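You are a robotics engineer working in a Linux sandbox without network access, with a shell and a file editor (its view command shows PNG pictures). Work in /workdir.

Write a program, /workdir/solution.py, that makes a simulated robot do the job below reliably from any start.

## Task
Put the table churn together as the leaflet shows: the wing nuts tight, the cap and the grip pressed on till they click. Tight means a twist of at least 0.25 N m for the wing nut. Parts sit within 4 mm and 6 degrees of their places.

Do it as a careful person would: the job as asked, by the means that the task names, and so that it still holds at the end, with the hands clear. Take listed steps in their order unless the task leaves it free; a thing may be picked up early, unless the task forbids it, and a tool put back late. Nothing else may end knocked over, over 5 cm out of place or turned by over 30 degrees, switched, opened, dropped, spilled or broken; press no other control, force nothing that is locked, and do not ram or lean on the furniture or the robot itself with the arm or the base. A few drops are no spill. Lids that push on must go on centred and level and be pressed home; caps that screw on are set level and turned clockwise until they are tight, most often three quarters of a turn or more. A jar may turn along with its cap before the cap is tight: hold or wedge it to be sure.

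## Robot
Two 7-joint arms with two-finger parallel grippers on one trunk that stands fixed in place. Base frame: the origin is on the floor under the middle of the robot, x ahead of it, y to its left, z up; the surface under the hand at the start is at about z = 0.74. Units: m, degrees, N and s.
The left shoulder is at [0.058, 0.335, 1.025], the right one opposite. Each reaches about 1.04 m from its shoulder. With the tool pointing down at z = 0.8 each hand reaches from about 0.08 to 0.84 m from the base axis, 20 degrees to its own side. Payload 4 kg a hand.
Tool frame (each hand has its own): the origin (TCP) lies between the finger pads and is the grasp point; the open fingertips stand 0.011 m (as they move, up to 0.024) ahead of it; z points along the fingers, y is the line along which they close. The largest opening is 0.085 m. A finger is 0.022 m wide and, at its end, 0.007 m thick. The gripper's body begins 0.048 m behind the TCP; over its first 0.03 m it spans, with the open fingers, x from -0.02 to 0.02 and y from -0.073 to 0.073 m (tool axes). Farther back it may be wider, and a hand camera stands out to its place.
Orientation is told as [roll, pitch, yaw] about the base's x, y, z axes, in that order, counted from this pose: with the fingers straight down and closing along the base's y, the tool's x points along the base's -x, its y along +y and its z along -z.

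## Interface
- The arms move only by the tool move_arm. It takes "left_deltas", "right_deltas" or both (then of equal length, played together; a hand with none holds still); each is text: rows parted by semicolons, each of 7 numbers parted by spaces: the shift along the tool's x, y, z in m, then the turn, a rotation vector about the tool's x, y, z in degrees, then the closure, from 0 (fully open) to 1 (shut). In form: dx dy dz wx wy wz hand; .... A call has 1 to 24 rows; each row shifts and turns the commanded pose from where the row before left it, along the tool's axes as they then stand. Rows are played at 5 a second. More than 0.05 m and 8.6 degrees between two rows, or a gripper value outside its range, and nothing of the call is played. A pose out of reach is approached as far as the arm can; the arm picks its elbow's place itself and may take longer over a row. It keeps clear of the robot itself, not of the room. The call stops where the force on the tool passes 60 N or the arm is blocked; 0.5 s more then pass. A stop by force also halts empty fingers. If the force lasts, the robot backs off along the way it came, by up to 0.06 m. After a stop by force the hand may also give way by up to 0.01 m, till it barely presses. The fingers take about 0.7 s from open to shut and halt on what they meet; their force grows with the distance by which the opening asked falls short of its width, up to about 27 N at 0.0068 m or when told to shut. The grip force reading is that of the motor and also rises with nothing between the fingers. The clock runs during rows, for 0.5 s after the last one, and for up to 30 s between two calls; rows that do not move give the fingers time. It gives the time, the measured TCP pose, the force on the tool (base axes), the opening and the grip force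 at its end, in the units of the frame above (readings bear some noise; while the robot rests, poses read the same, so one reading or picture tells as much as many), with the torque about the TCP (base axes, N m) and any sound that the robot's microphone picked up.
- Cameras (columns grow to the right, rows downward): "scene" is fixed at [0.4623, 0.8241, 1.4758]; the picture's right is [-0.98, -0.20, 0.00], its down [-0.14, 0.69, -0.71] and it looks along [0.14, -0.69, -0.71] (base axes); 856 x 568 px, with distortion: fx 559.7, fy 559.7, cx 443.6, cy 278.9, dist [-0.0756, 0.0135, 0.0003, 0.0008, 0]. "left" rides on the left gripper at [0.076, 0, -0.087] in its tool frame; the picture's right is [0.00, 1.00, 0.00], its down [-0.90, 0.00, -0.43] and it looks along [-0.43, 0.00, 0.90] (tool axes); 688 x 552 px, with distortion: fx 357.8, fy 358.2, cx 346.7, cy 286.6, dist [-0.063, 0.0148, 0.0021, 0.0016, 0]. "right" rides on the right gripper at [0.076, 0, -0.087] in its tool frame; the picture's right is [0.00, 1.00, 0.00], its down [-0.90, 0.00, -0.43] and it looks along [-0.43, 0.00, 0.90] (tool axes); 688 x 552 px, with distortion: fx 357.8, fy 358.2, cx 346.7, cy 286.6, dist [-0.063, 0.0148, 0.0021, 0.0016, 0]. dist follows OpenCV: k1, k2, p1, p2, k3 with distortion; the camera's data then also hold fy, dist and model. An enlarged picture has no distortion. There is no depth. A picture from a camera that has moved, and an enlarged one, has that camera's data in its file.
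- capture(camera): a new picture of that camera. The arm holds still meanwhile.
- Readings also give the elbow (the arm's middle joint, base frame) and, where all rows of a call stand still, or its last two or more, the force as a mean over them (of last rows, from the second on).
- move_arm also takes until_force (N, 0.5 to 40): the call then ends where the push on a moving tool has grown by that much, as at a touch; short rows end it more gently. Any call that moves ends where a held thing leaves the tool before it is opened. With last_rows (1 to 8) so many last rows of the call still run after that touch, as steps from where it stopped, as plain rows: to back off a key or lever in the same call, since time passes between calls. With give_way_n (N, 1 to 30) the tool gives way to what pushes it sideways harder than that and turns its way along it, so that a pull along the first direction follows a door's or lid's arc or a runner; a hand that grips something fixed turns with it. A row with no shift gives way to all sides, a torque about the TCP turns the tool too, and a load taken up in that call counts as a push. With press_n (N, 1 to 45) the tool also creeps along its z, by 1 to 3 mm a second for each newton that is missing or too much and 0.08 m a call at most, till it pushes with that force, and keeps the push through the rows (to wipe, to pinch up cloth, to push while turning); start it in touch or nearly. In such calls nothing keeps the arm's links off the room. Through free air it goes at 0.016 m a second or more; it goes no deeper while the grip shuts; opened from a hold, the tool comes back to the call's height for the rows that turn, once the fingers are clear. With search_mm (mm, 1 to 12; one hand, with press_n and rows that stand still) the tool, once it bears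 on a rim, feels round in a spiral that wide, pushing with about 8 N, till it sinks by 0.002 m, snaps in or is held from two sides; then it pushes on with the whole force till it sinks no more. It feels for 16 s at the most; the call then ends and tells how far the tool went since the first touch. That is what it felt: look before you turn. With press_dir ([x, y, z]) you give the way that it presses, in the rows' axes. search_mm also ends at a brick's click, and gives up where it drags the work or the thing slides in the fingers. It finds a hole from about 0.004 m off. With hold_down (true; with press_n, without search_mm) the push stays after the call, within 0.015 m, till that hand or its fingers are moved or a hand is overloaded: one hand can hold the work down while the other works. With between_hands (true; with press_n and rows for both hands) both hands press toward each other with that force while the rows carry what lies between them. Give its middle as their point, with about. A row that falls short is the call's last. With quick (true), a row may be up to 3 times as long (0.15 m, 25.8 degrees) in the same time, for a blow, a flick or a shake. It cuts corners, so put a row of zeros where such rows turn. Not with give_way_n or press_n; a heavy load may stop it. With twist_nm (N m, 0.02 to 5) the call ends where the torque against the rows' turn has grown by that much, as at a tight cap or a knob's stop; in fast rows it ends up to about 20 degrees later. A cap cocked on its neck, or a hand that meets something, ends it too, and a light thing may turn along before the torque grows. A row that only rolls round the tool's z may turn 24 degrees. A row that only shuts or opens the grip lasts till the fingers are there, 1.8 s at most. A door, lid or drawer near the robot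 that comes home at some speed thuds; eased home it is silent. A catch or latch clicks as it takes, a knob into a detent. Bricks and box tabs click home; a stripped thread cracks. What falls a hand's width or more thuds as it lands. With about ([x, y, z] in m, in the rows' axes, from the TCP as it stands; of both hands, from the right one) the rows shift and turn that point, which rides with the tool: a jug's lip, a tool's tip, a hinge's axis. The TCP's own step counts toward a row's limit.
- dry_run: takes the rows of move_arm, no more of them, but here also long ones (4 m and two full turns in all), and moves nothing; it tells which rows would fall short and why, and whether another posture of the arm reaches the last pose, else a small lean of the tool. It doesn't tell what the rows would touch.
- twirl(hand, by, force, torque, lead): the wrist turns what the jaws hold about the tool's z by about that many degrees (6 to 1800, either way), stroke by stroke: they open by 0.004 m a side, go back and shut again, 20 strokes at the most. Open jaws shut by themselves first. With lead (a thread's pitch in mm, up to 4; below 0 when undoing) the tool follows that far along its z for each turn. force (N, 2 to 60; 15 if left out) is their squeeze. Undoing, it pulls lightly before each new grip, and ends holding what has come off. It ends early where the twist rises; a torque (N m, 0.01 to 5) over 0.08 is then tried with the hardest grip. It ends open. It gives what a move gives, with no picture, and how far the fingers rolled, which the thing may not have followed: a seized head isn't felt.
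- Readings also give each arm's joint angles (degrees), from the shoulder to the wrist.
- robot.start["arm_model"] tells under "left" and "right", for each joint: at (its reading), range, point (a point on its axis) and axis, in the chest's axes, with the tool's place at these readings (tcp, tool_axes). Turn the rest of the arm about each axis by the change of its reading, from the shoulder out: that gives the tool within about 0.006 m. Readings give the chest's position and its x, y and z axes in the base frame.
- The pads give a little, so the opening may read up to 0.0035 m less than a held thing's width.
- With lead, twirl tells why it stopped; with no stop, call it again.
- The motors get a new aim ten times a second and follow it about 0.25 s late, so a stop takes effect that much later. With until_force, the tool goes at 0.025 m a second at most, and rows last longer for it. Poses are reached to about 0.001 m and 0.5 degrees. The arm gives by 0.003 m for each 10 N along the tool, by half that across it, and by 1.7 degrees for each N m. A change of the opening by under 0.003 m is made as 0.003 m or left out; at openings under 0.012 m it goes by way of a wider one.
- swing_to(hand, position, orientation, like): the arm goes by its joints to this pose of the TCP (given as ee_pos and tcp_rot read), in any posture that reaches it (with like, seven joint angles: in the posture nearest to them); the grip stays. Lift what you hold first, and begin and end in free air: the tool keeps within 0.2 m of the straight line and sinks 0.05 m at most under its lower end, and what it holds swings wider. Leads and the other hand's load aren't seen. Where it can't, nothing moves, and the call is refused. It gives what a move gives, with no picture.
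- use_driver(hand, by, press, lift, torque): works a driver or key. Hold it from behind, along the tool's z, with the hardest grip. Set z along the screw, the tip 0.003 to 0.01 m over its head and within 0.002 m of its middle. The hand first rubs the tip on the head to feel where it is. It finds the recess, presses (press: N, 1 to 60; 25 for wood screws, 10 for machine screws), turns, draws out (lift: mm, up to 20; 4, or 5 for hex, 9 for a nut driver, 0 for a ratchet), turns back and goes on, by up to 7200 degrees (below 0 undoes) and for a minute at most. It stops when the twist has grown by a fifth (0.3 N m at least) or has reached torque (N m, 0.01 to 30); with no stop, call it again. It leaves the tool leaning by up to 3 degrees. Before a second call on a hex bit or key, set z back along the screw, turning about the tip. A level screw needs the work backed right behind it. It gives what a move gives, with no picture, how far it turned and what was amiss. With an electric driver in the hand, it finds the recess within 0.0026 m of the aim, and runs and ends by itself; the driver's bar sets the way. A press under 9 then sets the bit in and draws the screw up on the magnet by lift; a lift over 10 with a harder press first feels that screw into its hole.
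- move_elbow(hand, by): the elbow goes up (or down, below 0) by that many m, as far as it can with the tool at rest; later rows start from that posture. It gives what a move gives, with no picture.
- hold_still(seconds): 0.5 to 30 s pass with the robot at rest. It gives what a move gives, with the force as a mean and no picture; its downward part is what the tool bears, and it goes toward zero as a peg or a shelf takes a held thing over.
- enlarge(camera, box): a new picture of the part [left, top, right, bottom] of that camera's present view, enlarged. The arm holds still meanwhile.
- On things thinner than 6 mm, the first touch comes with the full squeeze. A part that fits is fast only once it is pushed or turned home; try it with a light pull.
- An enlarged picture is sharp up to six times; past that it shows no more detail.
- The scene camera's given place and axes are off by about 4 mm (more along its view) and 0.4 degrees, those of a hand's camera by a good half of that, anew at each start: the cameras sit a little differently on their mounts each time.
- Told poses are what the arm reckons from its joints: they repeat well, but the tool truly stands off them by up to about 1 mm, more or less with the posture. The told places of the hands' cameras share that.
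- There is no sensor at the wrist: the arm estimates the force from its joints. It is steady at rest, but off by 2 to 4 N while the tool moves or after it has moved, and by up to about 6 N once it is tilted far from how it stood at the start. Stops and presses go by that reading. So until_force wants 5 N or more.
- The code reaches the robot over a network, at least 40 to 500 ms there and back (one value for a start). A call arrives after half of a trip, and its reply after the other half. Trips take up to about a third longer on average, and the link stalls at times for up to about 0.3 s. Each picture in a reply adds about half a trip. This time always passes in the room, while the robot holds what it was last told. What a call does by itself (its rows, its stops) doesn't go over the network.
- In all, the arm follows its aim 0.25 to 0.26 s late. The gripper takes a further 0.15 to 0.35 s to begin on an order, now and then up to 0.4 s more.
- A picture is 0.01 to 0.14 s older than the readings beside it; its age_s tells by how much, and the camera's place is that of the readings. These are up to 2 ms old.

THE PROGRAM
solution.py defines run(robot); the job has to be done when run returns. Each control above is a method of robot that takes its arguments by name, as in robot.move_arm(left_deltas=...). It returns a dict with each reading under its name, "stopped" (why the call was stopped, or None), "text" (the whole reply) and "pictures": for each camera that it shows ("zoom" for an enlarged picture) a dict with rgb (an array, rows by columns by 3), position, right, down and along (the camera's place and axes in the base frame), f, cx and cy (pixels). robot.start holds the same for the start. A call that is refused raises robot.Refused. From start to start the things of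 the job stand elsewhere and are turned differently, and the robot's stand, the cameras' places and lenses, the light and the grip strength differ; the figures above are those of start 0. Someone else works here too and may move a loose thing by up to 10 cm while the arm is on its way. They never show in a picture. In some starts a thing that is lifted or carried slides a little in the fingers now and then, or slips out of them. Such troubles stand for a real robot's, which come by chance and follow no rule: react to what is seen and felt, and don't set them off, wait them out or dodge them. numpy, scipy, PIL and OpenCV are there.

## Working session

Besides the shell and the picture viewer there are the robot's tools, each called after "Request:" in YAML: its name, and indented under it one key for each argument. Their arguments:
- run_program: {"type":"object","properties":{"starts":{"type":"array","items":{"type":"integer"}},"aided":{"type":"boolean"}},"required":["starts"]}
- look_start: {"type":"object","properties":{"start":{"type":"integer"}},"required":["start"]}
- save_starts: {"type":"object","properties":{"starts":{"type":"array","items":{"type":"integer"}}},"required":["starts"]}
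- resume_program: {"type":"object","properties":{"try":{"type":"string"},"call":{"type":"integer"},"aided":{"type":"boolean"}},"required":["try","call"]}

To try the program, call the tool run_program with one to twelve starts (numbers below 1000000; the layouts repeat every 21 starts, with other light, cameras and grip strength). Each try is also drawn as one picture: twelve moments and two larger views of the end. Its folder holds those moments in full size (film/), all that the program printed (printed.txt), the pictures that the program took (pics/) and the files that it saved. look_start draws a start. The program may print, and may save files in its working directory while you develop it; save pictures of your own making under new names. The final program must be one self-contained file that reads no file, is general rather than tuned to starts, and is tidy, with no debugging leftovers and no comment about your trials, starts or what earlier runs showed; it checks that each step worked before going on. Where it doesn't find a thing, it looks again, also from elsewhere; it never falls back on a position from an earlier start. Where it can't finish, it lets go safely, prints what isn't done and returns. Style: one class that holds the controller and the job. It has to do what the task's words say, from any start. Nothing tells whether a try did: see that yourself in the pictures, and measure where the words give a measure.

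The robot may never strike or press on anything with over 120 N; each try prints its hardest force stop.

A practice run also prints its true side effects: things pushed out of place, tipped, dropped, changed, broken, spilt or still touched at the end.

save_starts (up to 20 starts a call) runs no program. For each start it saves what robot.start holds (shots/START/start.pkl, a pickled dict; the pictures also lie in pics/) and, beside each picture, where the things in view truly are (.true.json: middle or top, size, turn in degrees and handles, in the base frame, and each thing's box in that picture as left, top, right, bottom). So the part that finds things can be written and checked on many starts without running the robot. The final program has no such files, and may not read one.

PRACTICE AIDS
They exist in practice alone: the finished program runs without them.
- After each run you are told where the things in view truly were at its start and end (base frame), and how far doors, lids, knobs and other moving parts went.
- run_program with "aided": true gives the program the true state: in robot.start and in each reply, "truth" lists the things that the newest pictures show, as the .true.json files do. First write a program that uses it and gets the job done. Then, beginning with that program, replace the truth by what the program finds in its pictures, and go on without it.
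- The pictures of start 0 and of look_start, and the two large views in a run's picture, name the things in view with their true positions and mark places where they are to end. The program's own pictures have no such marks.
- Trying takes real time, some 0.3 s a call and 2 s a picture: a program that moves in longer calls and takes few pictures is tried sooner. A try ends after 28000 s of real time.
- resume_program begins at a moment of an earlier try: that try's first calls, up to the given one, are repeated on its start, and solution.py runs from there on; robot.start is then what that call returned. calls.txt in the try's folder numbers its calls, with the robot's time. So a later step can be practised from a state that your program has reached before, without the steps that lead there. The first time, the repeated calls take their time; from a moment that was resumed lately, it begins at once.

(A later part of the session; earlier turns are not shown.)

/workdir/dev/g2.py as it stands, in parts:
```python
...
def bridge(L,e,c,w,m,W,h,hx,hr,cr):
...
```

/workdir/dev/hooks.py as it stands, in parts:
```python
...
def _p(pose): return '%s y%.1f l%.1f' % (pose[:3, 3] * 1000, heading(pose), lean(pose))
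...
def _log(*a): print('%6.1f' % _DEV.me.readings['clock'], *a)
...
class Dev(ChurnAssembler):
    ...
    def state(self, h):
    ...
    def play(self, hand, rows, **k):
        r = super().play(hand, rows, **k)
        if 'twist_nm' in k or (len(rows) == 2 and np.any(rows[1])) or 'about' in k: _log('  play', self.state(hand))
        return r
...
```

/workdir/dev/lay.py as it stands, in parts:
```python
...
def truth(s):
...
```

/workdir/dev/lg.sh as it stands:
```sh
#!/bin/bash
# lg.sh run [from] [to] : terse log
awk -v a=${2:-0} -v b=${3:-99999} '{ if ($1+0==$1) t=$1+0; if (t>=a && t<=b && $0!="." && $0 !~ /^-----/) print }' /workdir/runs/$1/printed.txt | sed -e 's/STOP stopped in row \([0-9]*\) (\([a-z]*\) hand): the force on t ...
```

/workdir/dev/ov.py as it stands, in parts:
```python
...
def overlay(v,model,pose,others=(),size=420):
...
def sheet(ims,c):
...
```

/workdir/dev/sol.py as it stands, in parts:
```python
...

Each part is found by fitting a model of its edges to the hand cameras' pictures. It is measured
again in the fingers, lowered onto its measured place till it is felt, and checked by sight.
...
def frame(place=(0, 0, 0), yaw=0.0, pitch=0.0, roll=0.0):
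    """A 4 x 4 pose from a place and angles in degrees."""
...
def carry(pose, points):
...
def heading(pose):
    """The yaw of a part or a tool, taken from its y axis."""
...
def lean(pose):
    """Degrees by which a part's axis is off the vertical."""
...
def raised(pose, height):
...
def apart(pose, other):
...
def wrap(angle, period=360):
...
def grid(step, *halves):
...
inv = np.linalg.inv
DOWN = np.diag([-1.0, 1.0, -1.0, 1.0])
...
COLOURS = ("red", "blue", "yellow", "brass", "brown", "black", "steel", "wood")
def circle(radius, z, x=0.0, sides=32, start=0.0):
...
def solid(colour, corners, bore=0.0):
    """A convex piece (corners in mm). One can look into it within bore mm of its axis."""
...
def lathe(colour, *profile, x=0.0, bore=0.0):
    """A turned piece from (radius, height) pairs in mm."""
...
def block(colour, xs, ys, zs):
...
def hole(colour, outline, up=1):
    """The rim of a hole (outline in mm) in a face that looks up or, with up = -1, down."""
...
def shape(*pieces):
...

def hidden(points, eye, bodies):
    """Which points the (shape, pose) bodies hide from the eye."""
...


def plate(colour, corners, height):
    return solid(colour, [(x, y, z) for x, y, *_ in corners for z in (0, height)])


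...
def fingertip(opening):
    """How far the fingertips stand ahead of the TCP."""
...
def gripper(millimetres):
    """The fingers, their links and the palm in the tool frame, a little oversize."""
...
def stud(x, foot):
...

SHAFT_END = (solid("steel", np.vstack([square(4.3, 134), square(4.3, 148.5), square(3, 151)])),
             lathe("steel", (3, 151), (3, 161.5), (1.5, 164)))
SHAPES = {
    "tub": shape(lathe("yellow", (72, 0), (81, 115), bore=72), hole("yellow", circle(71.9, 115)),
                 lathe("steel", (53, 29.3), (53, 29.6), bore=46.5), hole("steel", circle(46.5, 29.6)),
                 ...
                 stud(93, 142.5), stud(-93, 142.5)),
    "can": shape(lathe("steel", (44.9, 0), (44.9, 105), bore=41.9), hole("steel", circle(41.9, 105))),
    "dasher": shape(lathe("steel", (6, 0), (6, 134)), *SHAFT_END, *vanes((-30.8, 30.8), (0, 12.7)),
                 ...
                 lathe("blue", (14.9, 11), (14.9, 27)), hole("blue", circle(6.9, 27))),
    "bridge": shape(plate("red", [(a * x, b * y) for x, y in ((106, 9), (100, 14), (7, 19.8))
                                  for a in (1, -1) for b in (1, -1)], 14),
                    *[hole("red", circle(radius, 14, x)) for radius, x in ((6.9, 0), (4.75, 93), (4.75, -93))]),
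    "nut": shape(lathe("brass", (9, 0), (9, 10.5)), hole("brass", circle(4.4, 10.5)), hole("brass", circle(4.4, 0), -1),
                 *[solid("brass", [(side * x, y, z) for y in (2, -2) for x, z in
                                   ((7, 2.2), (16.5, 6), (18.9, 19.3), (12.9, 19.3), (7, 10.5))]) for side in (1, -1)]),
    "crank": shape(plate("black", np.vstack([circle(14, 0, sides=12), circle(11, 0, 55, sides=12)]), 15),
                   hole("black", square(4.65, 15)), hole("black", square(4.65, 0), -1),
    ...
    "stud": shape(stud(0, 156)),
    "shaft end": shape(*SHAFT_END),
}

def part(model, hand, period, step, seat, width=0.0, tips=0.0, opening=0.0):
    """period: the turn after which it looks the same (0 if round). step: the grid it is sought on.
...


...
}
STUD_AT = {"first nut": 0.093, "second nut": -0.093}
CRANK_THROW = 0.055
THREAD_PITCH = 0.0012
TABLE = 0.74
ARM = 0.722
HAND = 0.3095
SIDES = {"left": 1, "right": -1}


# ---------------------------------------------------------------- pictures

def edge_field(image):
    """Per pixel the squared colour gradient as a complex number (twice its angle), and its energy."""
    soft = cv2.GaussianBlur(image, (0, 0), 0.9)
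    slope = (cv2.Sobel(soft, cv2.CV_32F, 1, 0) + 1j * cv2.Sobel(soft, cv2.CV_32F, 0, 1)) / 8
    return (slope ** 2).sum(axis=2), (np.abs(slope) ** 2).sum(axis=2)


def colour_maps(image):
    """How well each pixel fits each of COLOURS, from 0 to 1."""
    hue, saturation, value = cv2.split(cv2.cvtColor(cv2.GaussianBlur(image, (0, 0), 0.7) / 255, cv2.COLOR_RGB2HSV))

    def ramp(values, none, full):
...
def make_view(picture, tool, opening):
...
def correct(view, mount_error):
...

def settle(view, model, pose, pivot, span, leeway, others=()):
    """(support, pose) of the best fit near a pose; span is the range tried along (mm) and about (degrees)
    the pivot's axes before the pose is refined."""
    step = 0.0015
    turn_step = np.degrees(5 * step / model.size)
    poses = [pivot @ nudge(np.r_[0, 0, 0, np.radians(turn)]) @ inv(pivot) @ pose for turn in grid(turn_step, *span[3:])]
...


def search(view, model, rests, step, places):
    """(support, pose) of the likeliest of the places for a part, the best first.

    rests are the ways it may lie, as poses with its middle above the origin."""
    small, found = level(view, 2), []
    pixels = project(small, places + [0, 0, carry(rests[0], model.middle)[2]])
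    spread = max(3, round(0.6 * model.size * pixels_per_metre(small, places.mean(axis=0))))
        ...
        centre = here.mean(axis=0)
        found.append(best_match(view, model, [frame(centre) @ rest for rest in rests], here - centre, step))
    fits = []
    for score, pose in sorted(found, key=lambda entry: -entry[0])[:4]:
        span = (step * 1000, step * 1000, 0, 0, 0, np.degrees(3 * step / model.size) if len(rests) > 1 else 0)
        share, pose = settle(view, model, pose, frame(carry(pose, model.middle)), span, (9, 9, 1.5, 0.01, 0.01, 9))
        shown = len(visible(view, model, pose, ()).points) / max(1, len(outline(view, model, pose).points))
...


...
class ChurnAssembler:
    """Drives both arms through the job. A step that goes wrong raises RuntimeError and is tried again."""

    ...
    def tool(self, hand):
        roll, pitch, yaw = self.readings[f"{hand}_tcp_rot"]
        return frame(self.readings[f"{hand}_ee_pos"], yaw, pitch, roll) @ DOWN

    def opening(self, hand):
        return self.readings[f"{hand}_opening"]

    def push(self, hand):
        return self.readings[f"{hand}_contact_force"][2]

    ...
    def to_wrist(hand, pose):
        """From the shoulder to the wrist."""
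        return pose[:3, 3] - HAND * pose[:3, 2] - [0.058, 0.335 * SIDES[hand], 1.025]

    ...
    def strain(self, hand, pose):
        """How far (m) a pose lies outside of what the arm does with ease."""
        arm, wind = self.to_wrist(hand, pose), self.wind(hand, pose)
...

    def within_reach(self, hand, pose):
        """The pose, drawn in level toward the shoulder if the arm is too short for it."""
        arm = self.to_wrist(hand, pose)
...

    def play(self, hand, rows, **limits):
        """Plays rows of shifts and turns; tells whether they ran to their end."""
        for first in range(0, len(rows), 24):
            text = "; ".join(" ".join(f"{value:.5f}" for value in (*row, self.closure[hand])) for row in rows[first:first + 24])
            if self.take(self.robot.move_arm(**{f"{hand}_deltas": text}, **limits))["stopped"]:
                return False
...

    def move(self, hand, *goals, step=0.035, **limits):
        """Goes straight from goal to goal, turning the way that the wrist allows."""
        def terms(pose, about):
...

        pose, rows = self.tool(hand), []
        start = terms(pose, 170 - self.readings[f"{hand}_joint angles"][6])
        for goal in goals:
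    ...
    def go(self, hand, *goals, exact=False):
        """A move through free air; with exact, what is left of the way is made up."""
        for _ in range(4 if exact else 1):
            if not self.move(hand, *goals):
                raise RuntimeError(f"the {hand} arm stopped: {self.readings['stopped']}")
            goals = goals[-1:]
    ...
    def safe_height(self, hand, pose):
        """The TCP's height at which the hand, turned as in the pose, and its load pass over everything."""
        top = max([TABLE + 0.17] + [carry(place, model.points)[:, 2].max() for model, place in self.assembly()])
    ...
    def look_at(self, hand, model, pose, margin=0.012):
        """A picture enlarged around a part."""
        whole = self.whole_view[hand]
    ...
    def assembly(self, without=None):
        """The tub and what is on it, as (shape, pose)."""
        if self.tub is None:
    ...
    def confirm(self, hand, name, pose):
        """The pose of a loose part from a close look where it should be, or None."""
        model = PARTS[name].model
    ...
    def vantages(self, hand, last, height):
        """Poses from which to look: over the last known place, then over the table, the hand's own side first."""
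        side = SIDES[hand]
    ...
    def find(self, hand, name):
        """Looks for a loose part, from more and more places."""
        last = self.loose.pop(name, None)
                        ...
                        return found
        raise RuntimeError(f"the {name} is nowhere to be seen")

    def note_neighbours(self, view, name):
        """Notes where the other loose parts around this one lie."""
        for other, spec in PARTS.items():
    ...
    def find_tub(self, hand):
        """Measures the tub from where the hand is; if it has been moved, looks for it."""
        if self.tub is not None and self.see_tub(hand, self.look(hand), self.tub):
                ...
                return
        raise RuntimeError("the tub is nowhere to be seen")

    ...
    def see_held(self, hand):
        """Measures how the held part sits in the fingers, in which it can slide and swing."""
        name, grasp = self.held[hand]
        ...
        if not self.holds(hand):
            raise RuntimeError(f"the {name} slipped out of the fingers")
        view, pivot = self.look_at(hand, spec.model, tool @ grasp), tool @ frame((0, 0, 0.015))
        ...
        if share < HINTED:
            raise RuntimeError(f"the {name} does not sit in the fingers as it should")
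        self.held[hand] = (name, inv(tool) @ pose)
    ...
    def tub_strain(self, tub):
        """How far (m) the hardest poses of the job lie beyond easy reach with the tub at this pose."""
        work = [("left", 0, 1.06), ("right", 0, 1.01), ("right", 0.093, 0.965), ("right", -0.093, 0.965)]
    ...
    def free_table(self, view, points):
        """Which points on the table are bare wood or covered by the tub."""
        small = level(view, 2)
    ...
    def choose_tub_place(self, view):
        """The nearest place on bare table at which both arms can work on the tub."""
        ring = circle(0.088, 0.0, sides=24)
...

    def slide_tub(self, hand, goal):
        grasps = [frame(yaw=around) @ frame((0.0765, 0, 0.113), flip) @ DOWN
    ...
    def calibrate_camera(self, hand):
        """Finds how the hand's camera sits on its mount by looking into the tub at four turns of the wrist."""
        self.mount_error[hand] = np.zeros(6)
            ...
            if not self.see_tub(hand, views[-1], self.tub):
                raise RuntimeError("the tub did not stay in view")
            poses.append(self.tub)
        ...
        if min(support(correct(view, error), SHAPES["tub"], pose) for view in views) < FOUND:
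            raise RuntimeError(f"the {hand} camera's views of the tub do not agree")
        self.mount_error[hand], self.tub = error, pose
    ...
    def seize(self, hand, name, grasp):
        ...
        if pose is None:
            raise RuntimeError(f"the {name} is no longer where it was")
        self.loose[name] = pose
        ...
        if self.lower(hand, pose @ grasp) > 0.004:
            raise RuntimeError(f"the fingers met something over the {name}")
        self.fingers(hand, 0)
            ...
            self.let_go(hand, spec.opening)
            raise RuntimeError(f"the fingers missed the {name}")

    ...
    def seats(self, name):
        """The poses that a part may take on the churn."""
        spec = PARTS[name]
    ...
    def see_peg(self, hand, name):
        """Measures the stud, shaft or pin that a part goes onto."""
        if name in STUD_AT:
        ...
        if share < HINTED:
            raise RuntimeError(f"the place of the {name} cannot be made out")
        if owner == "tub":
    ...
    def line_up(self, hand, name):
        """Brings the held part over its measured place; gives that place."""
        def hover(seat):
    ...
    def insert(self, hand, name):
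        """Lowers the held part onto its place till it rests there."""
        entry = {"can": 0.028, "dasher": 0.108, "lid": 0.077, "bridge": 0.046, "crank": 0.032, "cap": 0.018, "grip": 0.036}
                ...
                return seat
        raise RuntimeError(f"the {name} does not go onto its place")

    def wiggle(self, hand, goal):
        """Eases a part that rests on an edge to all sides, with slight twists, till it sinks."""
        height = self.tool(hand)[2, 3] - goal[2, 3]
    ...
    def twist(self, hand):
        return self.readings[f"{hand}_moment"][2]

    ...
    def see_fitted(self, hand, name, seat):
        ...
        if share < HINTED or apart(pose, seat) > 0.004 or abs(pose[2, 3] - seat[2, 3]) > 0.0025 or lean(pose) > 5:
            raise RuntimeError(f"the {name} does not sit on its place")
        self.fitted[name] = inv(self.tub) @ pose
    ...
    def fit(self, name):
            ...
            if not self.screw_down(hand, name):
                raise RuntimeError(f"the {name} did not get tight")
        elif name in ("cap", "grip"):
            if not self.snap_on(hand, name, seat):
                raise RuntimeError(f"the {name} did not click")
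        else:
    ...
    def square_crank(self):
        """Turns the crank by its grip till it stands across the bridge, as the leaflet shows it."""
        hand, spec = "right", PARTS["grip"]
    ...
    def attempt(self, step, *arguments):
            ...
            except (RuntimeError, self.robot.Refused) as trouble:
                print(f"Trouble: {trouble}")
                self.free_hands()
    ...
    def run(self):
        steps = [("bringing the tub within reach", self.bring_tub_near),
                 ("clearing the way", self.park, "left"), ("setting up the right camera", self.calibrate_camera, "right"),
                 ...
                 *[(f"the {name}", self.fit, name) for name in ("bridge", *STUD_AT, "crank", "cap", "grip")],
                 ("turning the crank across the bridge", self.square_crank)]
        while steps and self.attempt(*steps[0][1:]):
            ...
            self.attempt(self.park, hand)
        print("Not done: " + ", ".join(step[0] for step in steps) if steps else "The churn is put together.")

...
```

```bash
cd /workdir
cat > dev/t6.py <<'EOF'
import sys,json,glob; sys.path.insert(0,'/workdir/dev')
import numpy as np
from lay import truth
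for s in range(21):
    T=truth(s); L=[t for t in T if t['name']=='leaflet']
    if not L: print(s,'no leaflet'); continue
    L=L[0]
    if s==0: print(L)
    a=np.radians(L['yaw']); R=np.array([[np.cos(a),np.sin(a)],[-np.sin(a),np.cos(a)]]); h=np.array(L['size'][:2])/2
    out=[]
    for t in T:
        if 'tray' in t['name'] or t is L: continue
        d=np.linalg.norm(np.maximum(np.abs(R@(np.array(t['centre'][:2])-L['centre'][:2]))-h,0)); out.append((round(d*1000),t['name'].split()[-1]))
    print(s,L['centre'],L['yaw'],sorted(out)[:3])
EOF
python3 dev/t6.py
```

```text
0 no leaflet
1 no leaflet
2 no leaflet
3 [0.884, 0.117, 0.873] -90.0 [(193, 'can'), (223, 'tub'), (226, 'nut')]
4 no leaflet
5 no leaflet
6 no leaflet
7 no leaflet
8 no leaflet
9 no leaflet
10 no leaflet
11 no leaflet
12 no leaflet
13 no leaflet
14 no leaflet
15 no leaflet
16 no leaflet
17 [0.805, -0.009, 0.873] -91.0 [(155, 'tub'), (169, 'can'), (179, 'nut')]
18 no leaflet
19 no leaflet
20 no leaflet
```

```bash
cd /workdir; cat dev/lay.py | head -30; python3 - <<'EOF'
import json,glob
for s in range(40):
    for f in glob.glob(f'shots/{s}/pics/*.true.json'):
        d=json.load(open(f)); d=d if isinstance(d,list) else d.get('things',d)
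        L=[t for t in d if t['name']=='leaflet']
        if L: print(s,f[-20:],{k:v for k,v in L[0].items() if k!='box'}); break
EOF
python3 dev/vv.py 020_start0 3 1 47 52 56 60 61
```

```text
import json,glob,numpy as np
def truth(s):
    T={}
    for c in ('scene','left','right'):
        seen={}
        for t in json.load(open(f'shots/{s}/pics/000_{c}.true.json'))['things']:
            k=(t['name'],tuple(t['centre'])); T[k]=t
    return list(T.values())
if __name__=='__main__':
    sizes={}
    for s in range(21):
        T=truth(s); o=[]
        for n in ('churn tub','cream can','dasher','can lid','red bridge','black crank','shaft cap','wooden grip','wing nut'):
            for t in T:
                if t['name']==n:
                    o.append('%s %.2f %.2f'%(n.split()[-1][:3],*t['centre'][:2])+(' %d'%t['yaw'] if n in('churn tub',) else '')+('L' if t['tilt']>40 else '')); sizes.setdefault(n,set()).add(tuple(t['size']))
        print(s,' | '.join(o))
    print(sizes, {t['name'] for s in range(21) for t in truth(s)})
3 /000_scene.true.json {'name': 'leaflet', 'centre': [0.884, 0.117, 0.873], 'size': [0.42, 0.193, 0.265], 'yaw': -90.0, 'tilt': 0, 'foot_top_z': [0.74, 1.005]}
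17 /000_scene.true.json {'name': 'leaflet', 'centre': [0.805, -0.009, 0.873], 'size': [0.42, 0.193, 0.265], 'yaw': -91.0, 'tilt': 0, 'foot_top_z': [0.74, 1.005]}
25 /000_scene.true.json {'name': 'leaflet', 'centre': [0.896, -0.079, 0.873], 'size': [0.42, 0.193, 0.265], 'yaw': -94.0, 'tilt': 0, 'foot_top_z': [0.74, 1.005]}
27 /000_scene.true.json {'name': 'leaflet', 'centre': [0.859, 0.001, 0.873], 'size': [0.42, 0.193, 0.265], 'yaw': -90.0, 'tilt': 0, 'foot_top_z': [0.74, 1.005]}
36 /000_scene.true.json {'name': 'leaflet', 'centre': [0.85, 0.011, 0.873], 'size': [0.42, 0.193, 0.265], 'yaw': -94.0, 'tilt': 0, 'foot_top_z': [0.74, 1.005]}
37 /000_scene.true.json {'name': 'leaflet', 'centre': [0.827, -0.09, 0.873], 'size': [0.42, 0.193, 0.265], 'yaw': -91.0, 'tilt': 0, 'foot_top_z': [0.74, 1.005]}
1 [ 558.   16. 1070.] 2
47 [ 704. -147.  959.] -4
52 [514. 132. 959.] -13
56 [ 704. -147.  960.] -4
60 [ 580. -280.  958.] -9
61 [ 480. -360.  958.] -18
```

View /workdir/view/a.png

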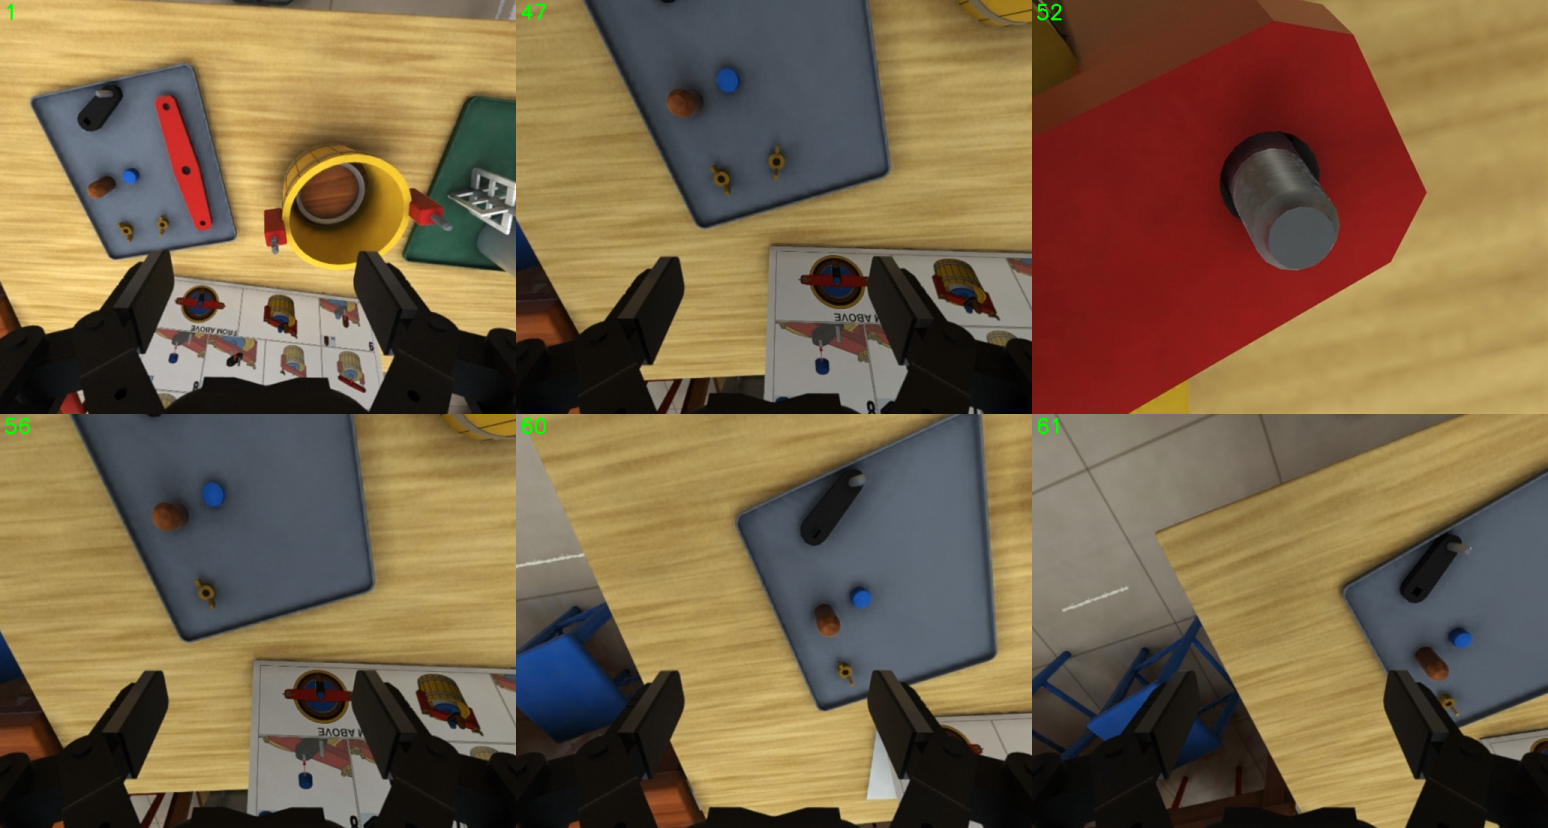

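```bash
cd /workdir; cp -r src dev/src_v1; python3 - <<'EOF'
def edit(p):
    global s; s=open(p).read()
def rep(a,b,cnt=1):
    global s
    assert a in s, a
    s=s.replace(a,b,cnt)
def cut(a,b,new):
    global s
    i=s.index(a); j=s.index(b,i) if b else len(s); s=s[:i]+new+s[j:]

edit('src/b_parts.py')
rep('''def plate(colour, corners, height):
    return solid(colour, [(x, y, z) for x, y, *_ in corners for z in (0, height)])
''','''def plate(colour, corners, zs):
    return solid(colour, [(x, y, z) for x, y, *_ in corners for z in zs])
''')
rep('''SHAFT_END = (''','''def bridge(foot):
    corners = [(a * x, b * y) for x, y in ((106, 9), (100, 14), (7, 19.8)) for a in (1, -1) for b in (1, -1)]
    return (plate("red", corners, (foot, foot + 14)),
            *[hole("red", circle(radius, foot + 14, x)) for radius, x in ((6.9, 0), (4.75, 93), (4.75, -93))])


TUB = (lathe("yellow", (72, 0), (81, 115), bore=72), hole("yellow", circle(71.9, 115)),
       lathe("steel", (53, 29.3), (53, 29.6), bore=46.5), hole("steel", circle(46.5, 29.6)),
       *[block("red", (side * 79.2, side * 102.4), (-10.4, 10.4), (74, 142.5)) for side in (1, -1)],
       stud(93, 142.5), stud(-93, 142.5))
SHAFT_END = (''')
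cut('    "tub": shape(lathe("yellow"','    "can": shape','''    "tub": shape(*TUB),
    "bridged tub": shape(*TUB, *bridge(142)),
''')
cut('    "bridge": shape(plate','    "nut": shape','''    "bridge": shape(*bridge(0)),
''')
rep('circle(11, 0, 55, sides=12)]), 15)','circle(11, 0, 55, sides=12)]), (0, 15))')
cut('def part(model','STUD_AT =','''def part(model, hand, period, step, seat=0.0, entry=0.02, proud=0.003, hold=(0, 0, 0), opening=0.0, falls=()):
    """period: the turn after which it looks the same (0 if round). step: the grid it is sought on.
    seat: its foot above the table when fitted. entry: the height above that from which it is eased down.
    proud: how high it may rest before it is screwed or pressed home.
    hold: its width at the pinch, the pinch's height, and how far the fingertips reach past that.
    opening: of the fingers as they come down. falls: how it lies when it has toppled."""
    return Record(model=SHAPES[model], hand=hand, period=period, step=step, seat=seat, entry=entry, proud=proud,
                  width=hold[0], pinch=hold[1], bite=hold[2], opening=opening, falls=falls)


ON_SIDE, ON_HEAD = frame(pitch=90), frame(pitch=180)
NUT = part("nut", "right", 180, 0.002, 0.156, proud=0.0095, hold=(0.018, 0.006, 0.003), opening=0.036)
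PARTS = {
    "tub": part("tub", "left", 180, 0.006),
    "can": part("can", "left", 0, 0.004, 0.014, 0.028, hold=(0.003, 0.091, 0.014), opening=0.03, falls=[ON_SIDE]),
    "dasher": part("dasher", "left", 90, 0.004, 0.018, 0.108, hold=(0.012, 0.12, 0.012), opening=0.04,
                   falls=[ON_SIDE @ frame(yaw=45)]),
    "lid": part("lid", "left", 0, 0.005, 0.111, 0.077, hold=(0.0298, 0.02, 0.006), opening=0.055),
    "bridge": part("bridge", "right", 180, 0.005, 0.142, 0.046, hold=(0.0396, 0.007, 0.004), opening=0.062),
    "first nut": NUT,
    "second nut": NUT,
    "crank": part("crank", "right", 360, 0.003, 0.156, 0.032, hold=(0.028, 0.007, 0.004), opening=0.046),
    "cap": part("cap", "right", 0, 0.003, 0.171, 0.018, 0.006, (0.022, 0.009, 0.005), 0.04, [ON_SIDE, ON_HEAD]),
    "grip": part("grip", "right", 0, 0.003, 0.171, 0.036, 0.006, (0.025, 0.028, 0.008), 0.043, [ON_SIDE]),
}
PUSH_FITS = ("cap", "grip")
''')
rep('CRANK_THROW = 0.055\n','CRANK_THROW = 0.055\nCRANK_PLAY = 6\nCAN_WALL = 0.0434\nTUB_WALL = 0.0765\n')
rep('SIDES = {"left": 1, "right": -1}\n','''SIDES = {"left": 1, "right": -1}
OTHER = {"left": "right", "right": "left"}


@lru_cache(maxsize=None)
def rests(name):
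    """For each way in which a part can lie, its poses at all turns with its middle above the origin."""
    spec, groups = PARTS[name], []
    turn_step = min(15, np.degrees(5 * spec.step / spec.model.size))
    for way in (frame(), *spec.falls):
        period = spec.period if abs(way[2, 2]) > 0.99 else 360
        way = way @ frame(-spec.model.middle)
        way = raised(way, -lowest(spec.model, way))
        groups.append([frame(yaw=turn) @ way for turn in np.arange(0, max(period, 1), turn_step)])
    return groups
''')
open('src/b_parts.py','w').write(s)

edit('src/a_geometry.py')
rep('''def hidden(''','''def lowest(model, pose):
    return carry(pose, model.points)[:, 2].min()


def hidden(''')
open('src/a_geometry.py','w').write(s)

edit('src/c_vision.py')
rep('''    step = 0.0015
    turn_step''','''    step = max(0.0015, max(span[:3]) / 5000)
    turn_step''')
rep('def search(view, model, rests, step, places):','def search(view, model, lies, step, places):')
rep('rests are the ways it may lie, as poses','lies are the ways it may lie, as poses')
s=s.replace('rests[0]','lies[0]').replace('[frame(centre) @ rest for rest in rests]','[frame(centre) @ lie for lie in lies]').replace('len(rests)','len(lies)')
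rep('span, (9, 9, 1.5, 0.01, 0.01, 9))','span, leeway_at(pose))')
rep('''def settle(''','''def leeway_at(pose):
    """A standing part is level on the table; a toppled one may lie on a rim."""
    return (9, 9, 2, 0.01, 0.01, 9) if lean(pose) < 0.5 else ANY_WAY


def settle(''')
rep('''# ---------------------------------------------------------------- pictures

''','''# ---------------------------------------------------------------- pictures

HINTED, FOUND, CLEAR = 0.28, 0.45, 0.68    # shares of a model's edges that a picture bears out
ANY_WAY = (7, 7, 5, 4, 4, 9)


''')
open('src/c_vision.py','w').write(s)
EOF
cat > src/d_job.py <<'EOF'


# ---------------------------------------------------------------- the controller and the job

class ChurnAssembler:
    """Drives both arms through the job. A step that goes wrong raises RuntimeError and is tried again."""

    def __init__(self, robot):
        self.robot = robot
        self.readings = dict(robot.start)
        self.heard = ""
        self.working = "right"    # the hand that is not parked
        self.closure = {hand: 0.0 for hand in SIDES}
        self.mount_error = {hand: np.zeros(6) for hand in SIDES}
        self.whole_view = {}
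        self.tub = None
        self.homes = {}           # part: where it was first seen
        self.loose = {}           # part: its pose where it was last seen
        self.held = {}            # hand: (part, its pose in the tool frame)
        self.fitted = {}          # part: its pose in the tub's frame
        self.done = set()

    # ------------------------------------------------------------ arms

    def take(self, reply):
        self.readings.update(reply)
        self.heard += str(reply.get("heard") or "")
        return reply

    def tool(self, hand):
        roll, pitch, yaw = self.readings[f"{hand}_tcp_rot"]
        return frame(self.readings[f"{hand}_ee_pos"], yaw, pitch, roll) @ DOWN

    def opening(self, hand):
        return self.readings[f"{hand}_opening"]

    def push(self, hand):
        return self.readings[f"{hand}_contact_force"][2]

    def twist(self, hand):
        return self.readings[f"{hand}_moment"][2]

    @staticmethod
    def to_wrist(hand, pose):
        """From the shoulder to the wrist."""
        return pose[:3, 3] - HAND * pose[:3, 2] - [0.058, 0.335 * SIDES[hand], 1.025]

    def bearing(self, hand, pose):
        x, y, _ = self.to_wrist(hand, pose)
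        return np.degrees(np.arctan2(y, x))

    def wind(self, hand, pose, about=160):
        """How far the wrist is turned in a pose; it can go from about -10 to 330 degrees."""
        return about + wrap(SIDES[hand] * (heading(pose) - self.bearing(hand, pose)) - about)

    def pointing(self, hand, place, wind, pitch=0.0):
        """The tool pointing down at a place, or pitched from that, with the wrist turned that far."""
        return frame(place, self.bearing(hand, frame(place) @ DOWN) + SIDES[hand] * wind, pitch) @ DOWN

    def strain(self, hand, pose):
        """How far (m) a pose lies outside of what the arm does with ease."""
        arm, wind = self.to_wrist(hand, pose), self.wind(hand, pose)
        return (max(0.0, np.linalg.norm(arm) - ARM) + max(0.0, 0.3 - np.hypot(*arm[:2]))
                + max(0.0, -wind, wind - 320) * 0.001)

    def within_reach(self, hand, pose):
        """The pose, drawn in level toward the shoulder if the arm is too short for it."""
        arm = self.to_wrist(hand, pose)
        share = min(1.0, np.sqrt(max((ARM + 0.008) ** 2 - arm[2] ** 2, 0.01)) / np.hypot(*arm[:2]))
        return frame(arm * [share - 1, share - 1, 0]) @ pose

    def play(self, hand, rows, **limits):
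        """Plays rows of shifts and turns; tells whether they ran to their end."""
        for first in range(0, len(rows), 24):
            text = "; ".join(" ".join(f"{value:.5f}" for value in (*row, self.closure[hand])) for row in rows[first:first + 24])
            if self.take(self.robot.move_arm(**{f"{hand}_deltas": text}, **limits))["stopped"]:
                return False
        return True

    def move(self, hand, *goals, step=0.035, **limits):
        """Goes straight from goal to goal, turning the way that the wrist allows."""
        def terms(pose, about):
            roll, pitch, yaw = Rotation.from_matrix((pose @ DOWN)[:3, :3]).as_euler("xyz", degrees=True)
            wound = self.bearing(hand, pose) + SIDES[hand] * self.wind(hand, pose, about)
            return np.r_[pose[:3, 3], wound + wrap(yaw - wound), pitch, roll]

        pose, rows = self.tool(hand), []
        start = terms(pose, np.clip(170 - self.readings[f"{hand}_joint angles"][6], 120, 200))
        for goal in goals:
            end = terms(goal, 160)
            count = int(np.ceil(max(np.linalg.norm(end[:3] - start[:3]) / step, np.abs(end[3:] - start[3:]).sum() / 8, 1)))
            for between in np.linspace(start, end, count + 1)[1:]:
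                following = self.within_reach(hand, frame(between[:3], *between[3:]) @ DOWN)
                change, pose = inv(pose) @ following, following
                rows.append(np.r_[change[:3, 3], Rotation.from_matrix(change[:3, :3]).as_rotvec(degrees=True)])
            rows.append(np.zeros(6))
            start = end
        return self.play(hand, rows, **limits)

    def go(self, hand, *goals, exact=False):
        """A move through free air; with exact, what is left of the way is made up."""
        for _ in range(3 if exact else 1):
            if not self.move(hand, *goals):
                raise RuntimeError(f"the {hand} arm stopped: {self.readings['stopped']}")
            goals = goals[-1:]
            left = inv(self.tool(hand)) @ goals[0]
            shift, turn = np.linalg.norm(left[:3, 3]), Rotation.from_matrix(left[:3, :3]).magnitude()
            if not exact or shift < 0.0007 and turn < 0.008:
                return
        if shift > 0.004 or turn > 0.04:
            raise RuntimeError(f"the {hand} arm does not reach its aim")

    def safe_height(self, hand, pose):
        """The TCP's height at which the hand, turned as in the pose, and its load pass over everything."""
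        top = max([TABLE + 0.17] + [carry(place, model.points)[:, 2].max() for model, place in self.assembly()])
        bodies = [(gripper(0), pose), (WRIST_AND_CAMERA, pose), *self.load(hand, pose)]
        return top + 0.012 + pose[2, 3] - min(lowest(*body) for body in bodies)

    def above(self, hand, pose):
        return raised(pose, max(0.0, self.safe_height(hand, pose) - pose[2, 3]))

    def travel(self, hand, goal, exact=False):
        """Up, across and down, with the other hand out of the way."""
        if self.working == OTHER[hand]:
            self.park(OTHER[hand])
        self.working, start = hand, self.tool(hand)
        height = max(self.safe_height(hand, start), self.safe_height(hand, goal))
        over = [raised(pose, height - pose[2, 3]) for pose in (start, goal) if pose[2, 3] < height - 0.002]
        self.go(hand, *over, goal, exact=exact)

    def park(self, hand):
        self.travel(hand, self.pointing(hand, (0.47, 0.47 * SIDES[hand], 1.03), 20))
        self.working = None

    def lower(self, hand, goal, force=7):
        """Goes gently to the goal or till something is met twice; tells how far above the goal it ended."""
        left = np.inf
        for _ in range(4):
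            arrived = self.move(hand, goal, step=0.005, until_force=force)
            before, left = left, self.tool(hand)[2, 3] - goal[2, 3]
            if arrived or before - left < 0.001:
                break
        return left

    def fingers(self, hand, width):
        self.closure[hand] = float(np.clip(1 - width / 0.085, 0, 1))
        self.play(hand, [np.zeros(6)])

    def let_go(self, hand, width):
        """Opens the fingers and draws them back and up."""
        self.held.pop(hand, None)
        self.fingers(hand, width)
        back = self.tool(hand) @ frame((0, 0, -0.03))
        self.go(hand, back, self.above(hand, back))

    def clearance(self, pose, opening, spared):
        """How near (m) the hand comes to the table and to the things other than the spared part."""
        things = self.assembly(spared) + [(PARTS[name].model, place) for name, place in self.loose.items() if name != spared]
        points = carry(inv(pose), np.vstack([carry(place, model.points[::3]) for model, place in things]))
        points = points[np.hypot(*points[:, :2].T) < 0.13]
        pieces = gripper(round(opening * 1000)).solids + WRIST_AND_CAMERA.solids
        gaps = [(points @ piece.planes[:, :3].T + piece.planes[:, 3]).max(axis=1).min(initial=1.0) for piece in pieces]
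        return min(*gaps, lowest(WRIST_AND_CAMERA, pose) - TABLE - 0.008)

    def effort(self, hand, name, pose):
        """What speaks against working on a part at this tool pose; under 1 it is fine."""
        squeeze = max(0.0, 0.008 - self.clearance(pose, PARTS[name].opening, name))
        toward_leaflet = max(0.0, (carry(pose, WRIST_AND_CAMERA.points) @ [1, 0, -0.6]).max() + 0.6 * TABLE - 0.7)
        return (100 * self.strain(hand, pose) + 80 * squeeze + 5 * toward_leaflet + abs(pose[2, 1])
                + self.wind(hand, pose) / 1500)

    # ------------------------------------------------------------ looking

    def view_of(self, hand, picture):
        return correct(make_view(picture, self.tool(hand), self.opening(hand)), self.mount_error[hand])

    def look(self, hand):
        self.whole_view[hand] = self.view_of(hand, self.take(self.robot.capture(camera=hand))["pictures"][hand])
        return self.whole_view[hand]

    def look_at(self, hand, model, pose, margin=0.012):
        """A picture enlarged around a part."""
        whole = self.whole_view[hand]
        now = Record(lens=whole.lens, camera=self.tool(hand) @ whole.mount)
        pixels = project(now, carry(pose, model.points))
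        border = margin * pixels_per_metre(now, carry(pose, model.middle))
        low, high = (np.array([edge(pixels.real), edge(pixels.imag)]) for edge in (np.min, np.max))
        size = np.array(whole.image.shape[1::-1])
        half = size * max(((high - low + 2 * border) / size).max(), 1 / 6) / 2
        if half[0] > 0.4 * size[0]:
            return self.look(hand)
        middle = np.clip((low + high) / 2, half, size - half)
        box = [int(value) for value in (*(middle - half), *(middle + half))]
        return self.view_of(hand, self.take(self.robot.enlarge(camera=hand, box=box))["pictures"]["zoom"])

    def assembly(self, without=None):
        """The tub and what is on it, as (shape, pose)."""
        poses = {} if self.tub is None else {"tub": np.eye(4), **self.fitted}
        return [(PARTS[name].model, self.tub @ pose) for name, pose in poses.items() if name != without]

    def load(self, hand, tool):
        """What the hand holds, as (shape, pose) with the tool at that pose."""
        return [(PARTS[name].model, tool @ pose) for holder, (name, pose) in self.held.items() if holder == hand]

    def spot(self, view, name, centre, radius):
        """(support, pose) of the likeliest places of a loose part within radius of centre, the best first."""
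        spec, fits = PARTS[name], []
        places = np.r_[centre[:2], TABLE + (0 if name == "tub" else 0.003)] + grid(spec.step, radius, radius, 0)
        if name != "tub":
            places = places[np.linalg.norm(places[:, :2] - self.tub[:2, 3], axis=1) > 0.085]
            places = places[~hidden(places, view.camera[:3, 3], self.assembly()[:1])]
        for twin in (pose for other, pose in self.loose.items() if other != name and PARTS[other] is spec):
            places = places[np.linalg.norm(places[:, :2] - twin[:2, 3], axis=1) > 0.018]
        for lies in rests(name):
            if len(places) and not (fits and fits[0][0] > CLEAR):
                fits = sorted(fits + search(view, spec.model, lies, spec.step, places), key=lambda fit: -fit[0])
        return fits

    def confirm(self, hand, name, pose):
        """The pose of a loose part from a close look where it should be, or None."""
        model = PARTS[name].model
        view, middle, others = self.look_at(hand, model, pose), carry(pose, model.middle), self.assembly(name)
        span = (6, 6, 0, 0, 0, 8 if PARTS[name].period or lean(pose) > 45 else 0)
        share, pose = settle(view, model, pose, frame(middle), span, leeway_at(pose), others)
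        if share < CLEAR:
            share, pose = max([(share, pose), *self.spot(view, name, middle, 0.012)], key=lambda fit: fit[0])
            tilted = settle(view, model, pose, frame(carry(pose, model.middle)), (3, 3, 3, 6, 6, 0), ANY_WAY, others)
            share, pose = tilted if tilted[0] > share + 0.12 else (share, pose)
        return pose if share > FOUND else None

    def vantages(self, hand, last):
        """Poses from which to look: over the last known place, then over the table, the hand's own side first."""
        height = max(1.03 if hand == "left" else 0, self.safe_height(hand, DOWN))
        places = [(x, y * SIDES[hand], wind) for x, y, wind in (
            (0.6, 0.28, 15), (0.5, 0.38, 15), (0.7, 0.36, 15), (0.64, 0.14, 30), (0.48, 0.12, 30), (0.58, 0.54, 10),
            (0.6, 0.3, 190), (0.54, -0.05, 40), (0.55, 0.3, 110), (0.58, 0.0, 200), (0.55, 0.25, 290))]
        if last is not None:
            places = [(last[0], last[1], 20), (last[0] + 0.06, last[1], 50), *places]
        return [self.within_reach(hand, self.pointing(hand, (max(x, 0.45), y, height), wind)) for x, y, wind in places]

    def find(self, hand, name):
        """Looks for a loose part, from more and more places."""
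        last = self.loose.pop(name, None)
        last = None if last is None else carry(last, PARTS[name].model.middle)
        self.fingers(hand, 0.085)
        for pose in self.vantages(hand, last):
            self.travel(hand, pose)
            view = self.look(hand)
            for centre, radius, least in ([] if last is None else [(last, 0.02, FOUND)]) + [(pose[:3, 3], 0.26, HINTED)]:
                for share, guess in self.spot(view, name, centre, radius)[:2]:
                    found = self.confirm(hand, name, guess) if share > least else None
                    if found is not None:
                        self.note(name, found)
                        self.note_neighbours(view, name)
                        return
        raise RuntimeError(f"the {name} is nowhere to be seen")

    def note(self, name, pose):
        self.loose[name] = pose
        self.homes.setdefault(name, carry(pose, PARTS[name].model.middle))

    def note_neighbours(self, view, name):
        """Notes where the other loose parts around this one lie."""
        for other, spec in PARTS.items():
            if spec.hand == PARTS[name].hand and other not in ("tub", name, *self.fitted):
                known = [(carry(self.loose[other], spec.model.middle), 0.01)] if other in self.loose else []
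                for centre, radius in known + [(self.loose[name][:3, 3], 0.22)]:
                    fits = self.spot(view, other, centre, radius)
                    if fits and fits[0][0] > FOUND:
                        self.note(other, fits[0][1])
                        break

    def find_tub(self, hand):
        """Measures the tub from where the hand is; if it has been moved, looks for it."""
        if self.tub is not None and self.see_tub(hand, self.look(hand), self.tub):
            return
        centre = (0.56, 0.02) if self.tub is None else self.tub[:2, 3]
        for shift, wind in (((0, 0), 35), ((0.08, 0.06), 35), ((-0.08, -0.06), 35), ((0, 0), 130), ((0, 0), 220)):
            place = (*(np.add(centre, shift) * 0.8 + [0.11, 0]), max(1.07, self.safe_height(hand, self.tool(hand))))
            self.travel(hand, self.within_reach(hand, self.pointing(hand, place, wind)))
            view = self.look(hand)
            if any(self.see_tub(hand, view, found) for _, found in self.spot(view, "tub", centre, 0.22)[:2]):
                return
        raise RuntimeError("the tub is nowhere to be seen")

    def see_tub(self, hand, view, pose):
        if self.tub is not None and abs(wrap(heading(pose) - heading(self.tub))) > 90:
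            pose = pose @ frame(yaw=180)
        model, merged = (SHAPES["bridged tub"], "bridge") if "bridge" in self.done else (SHAPES["tub"], None)
        others = [(PARTS[name].model, pose @ place) for name, place in self.fitted.items() if name != merged]
        share, pose = settle(view, model, pose, pose, (7, 7, 0, 0, 0, 7), (9, 9, 1, 0.01, 0.01, 3),
                             others + self.load(hand, self.tool(hand)))
        if share > FOUND:
            self.tub = pose
        return share > FOUND

    def holds(self, hand, name):
        width = PARTS[name].width
        return max(0.0012, width - 0.005) < self.opening(hand) < width + 0.005

    def see_held(self, hand):
        """Measures how the held part sits in the fingers, in which it can slide and swing."""
        name, in_hand = self.held[hand]
        model, tool = PARTS[name].model, self.tool(hand)
        if not self.holds(hand, name):
            raise RuntimeError(f"the {name} slipped out of the fingers")
        view, pivot = self.look_at(hand, model, tool @ in_hand), tool @ frame((0, 0, 0.015))
        leeway = (5, 0.5, 5, 2 if name == "can" else 0.5, 4, 2)
        share, pose = settle(view, model, tool @ in_hand, pivot, (4, 0, 4, 0, 4, 0), leeway)
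        if share < CLEAR:
            wide = settle(view, model, tool @ in_hand, pivot, (10, 0, 10, 0, 24, 0), leeway)
            share, pose = wide if wide[0] > share + 0.05 else (share, pose)
        if share < HINTED:
            raise RuntimeError(f"the {name} does not sit in the fingers as it should")
        self.held[hand] = (name, inv(tool) @ pose)

    # ------------------------------------------------------------ getting ready

    def tub_strain(self, tub):
        """How far (m) the hardest poses of the job lie beyond easy reach with the tub at this pose."""
        work = [("left", 0, 1.06), ("right", 0, 1.01), *[("right", x, 0.965) for x in STUD_AT.values()]]
        return max(self.strain(hand, self.pointing(hand, (*carry(tub, (x, 0, 0))[:2], z), 90)) for hand, x, z in work)

    def free_table(self, view, points):
        """Which points on the table are bare wood or covered by the tub."""
        small = level(view, 2)
        pixels = project(small, points)
        bare = cv2.blur(small.colours[COLOURS.index("wood")], (3, 3))[lookup(small, pixels)] > 0.5
        churn = [(Record(solids=[Record(**{**vars(piece), "bore": 0.0}) for piece in model.solids]), pose)
                 for model, pose in self.assembly()]
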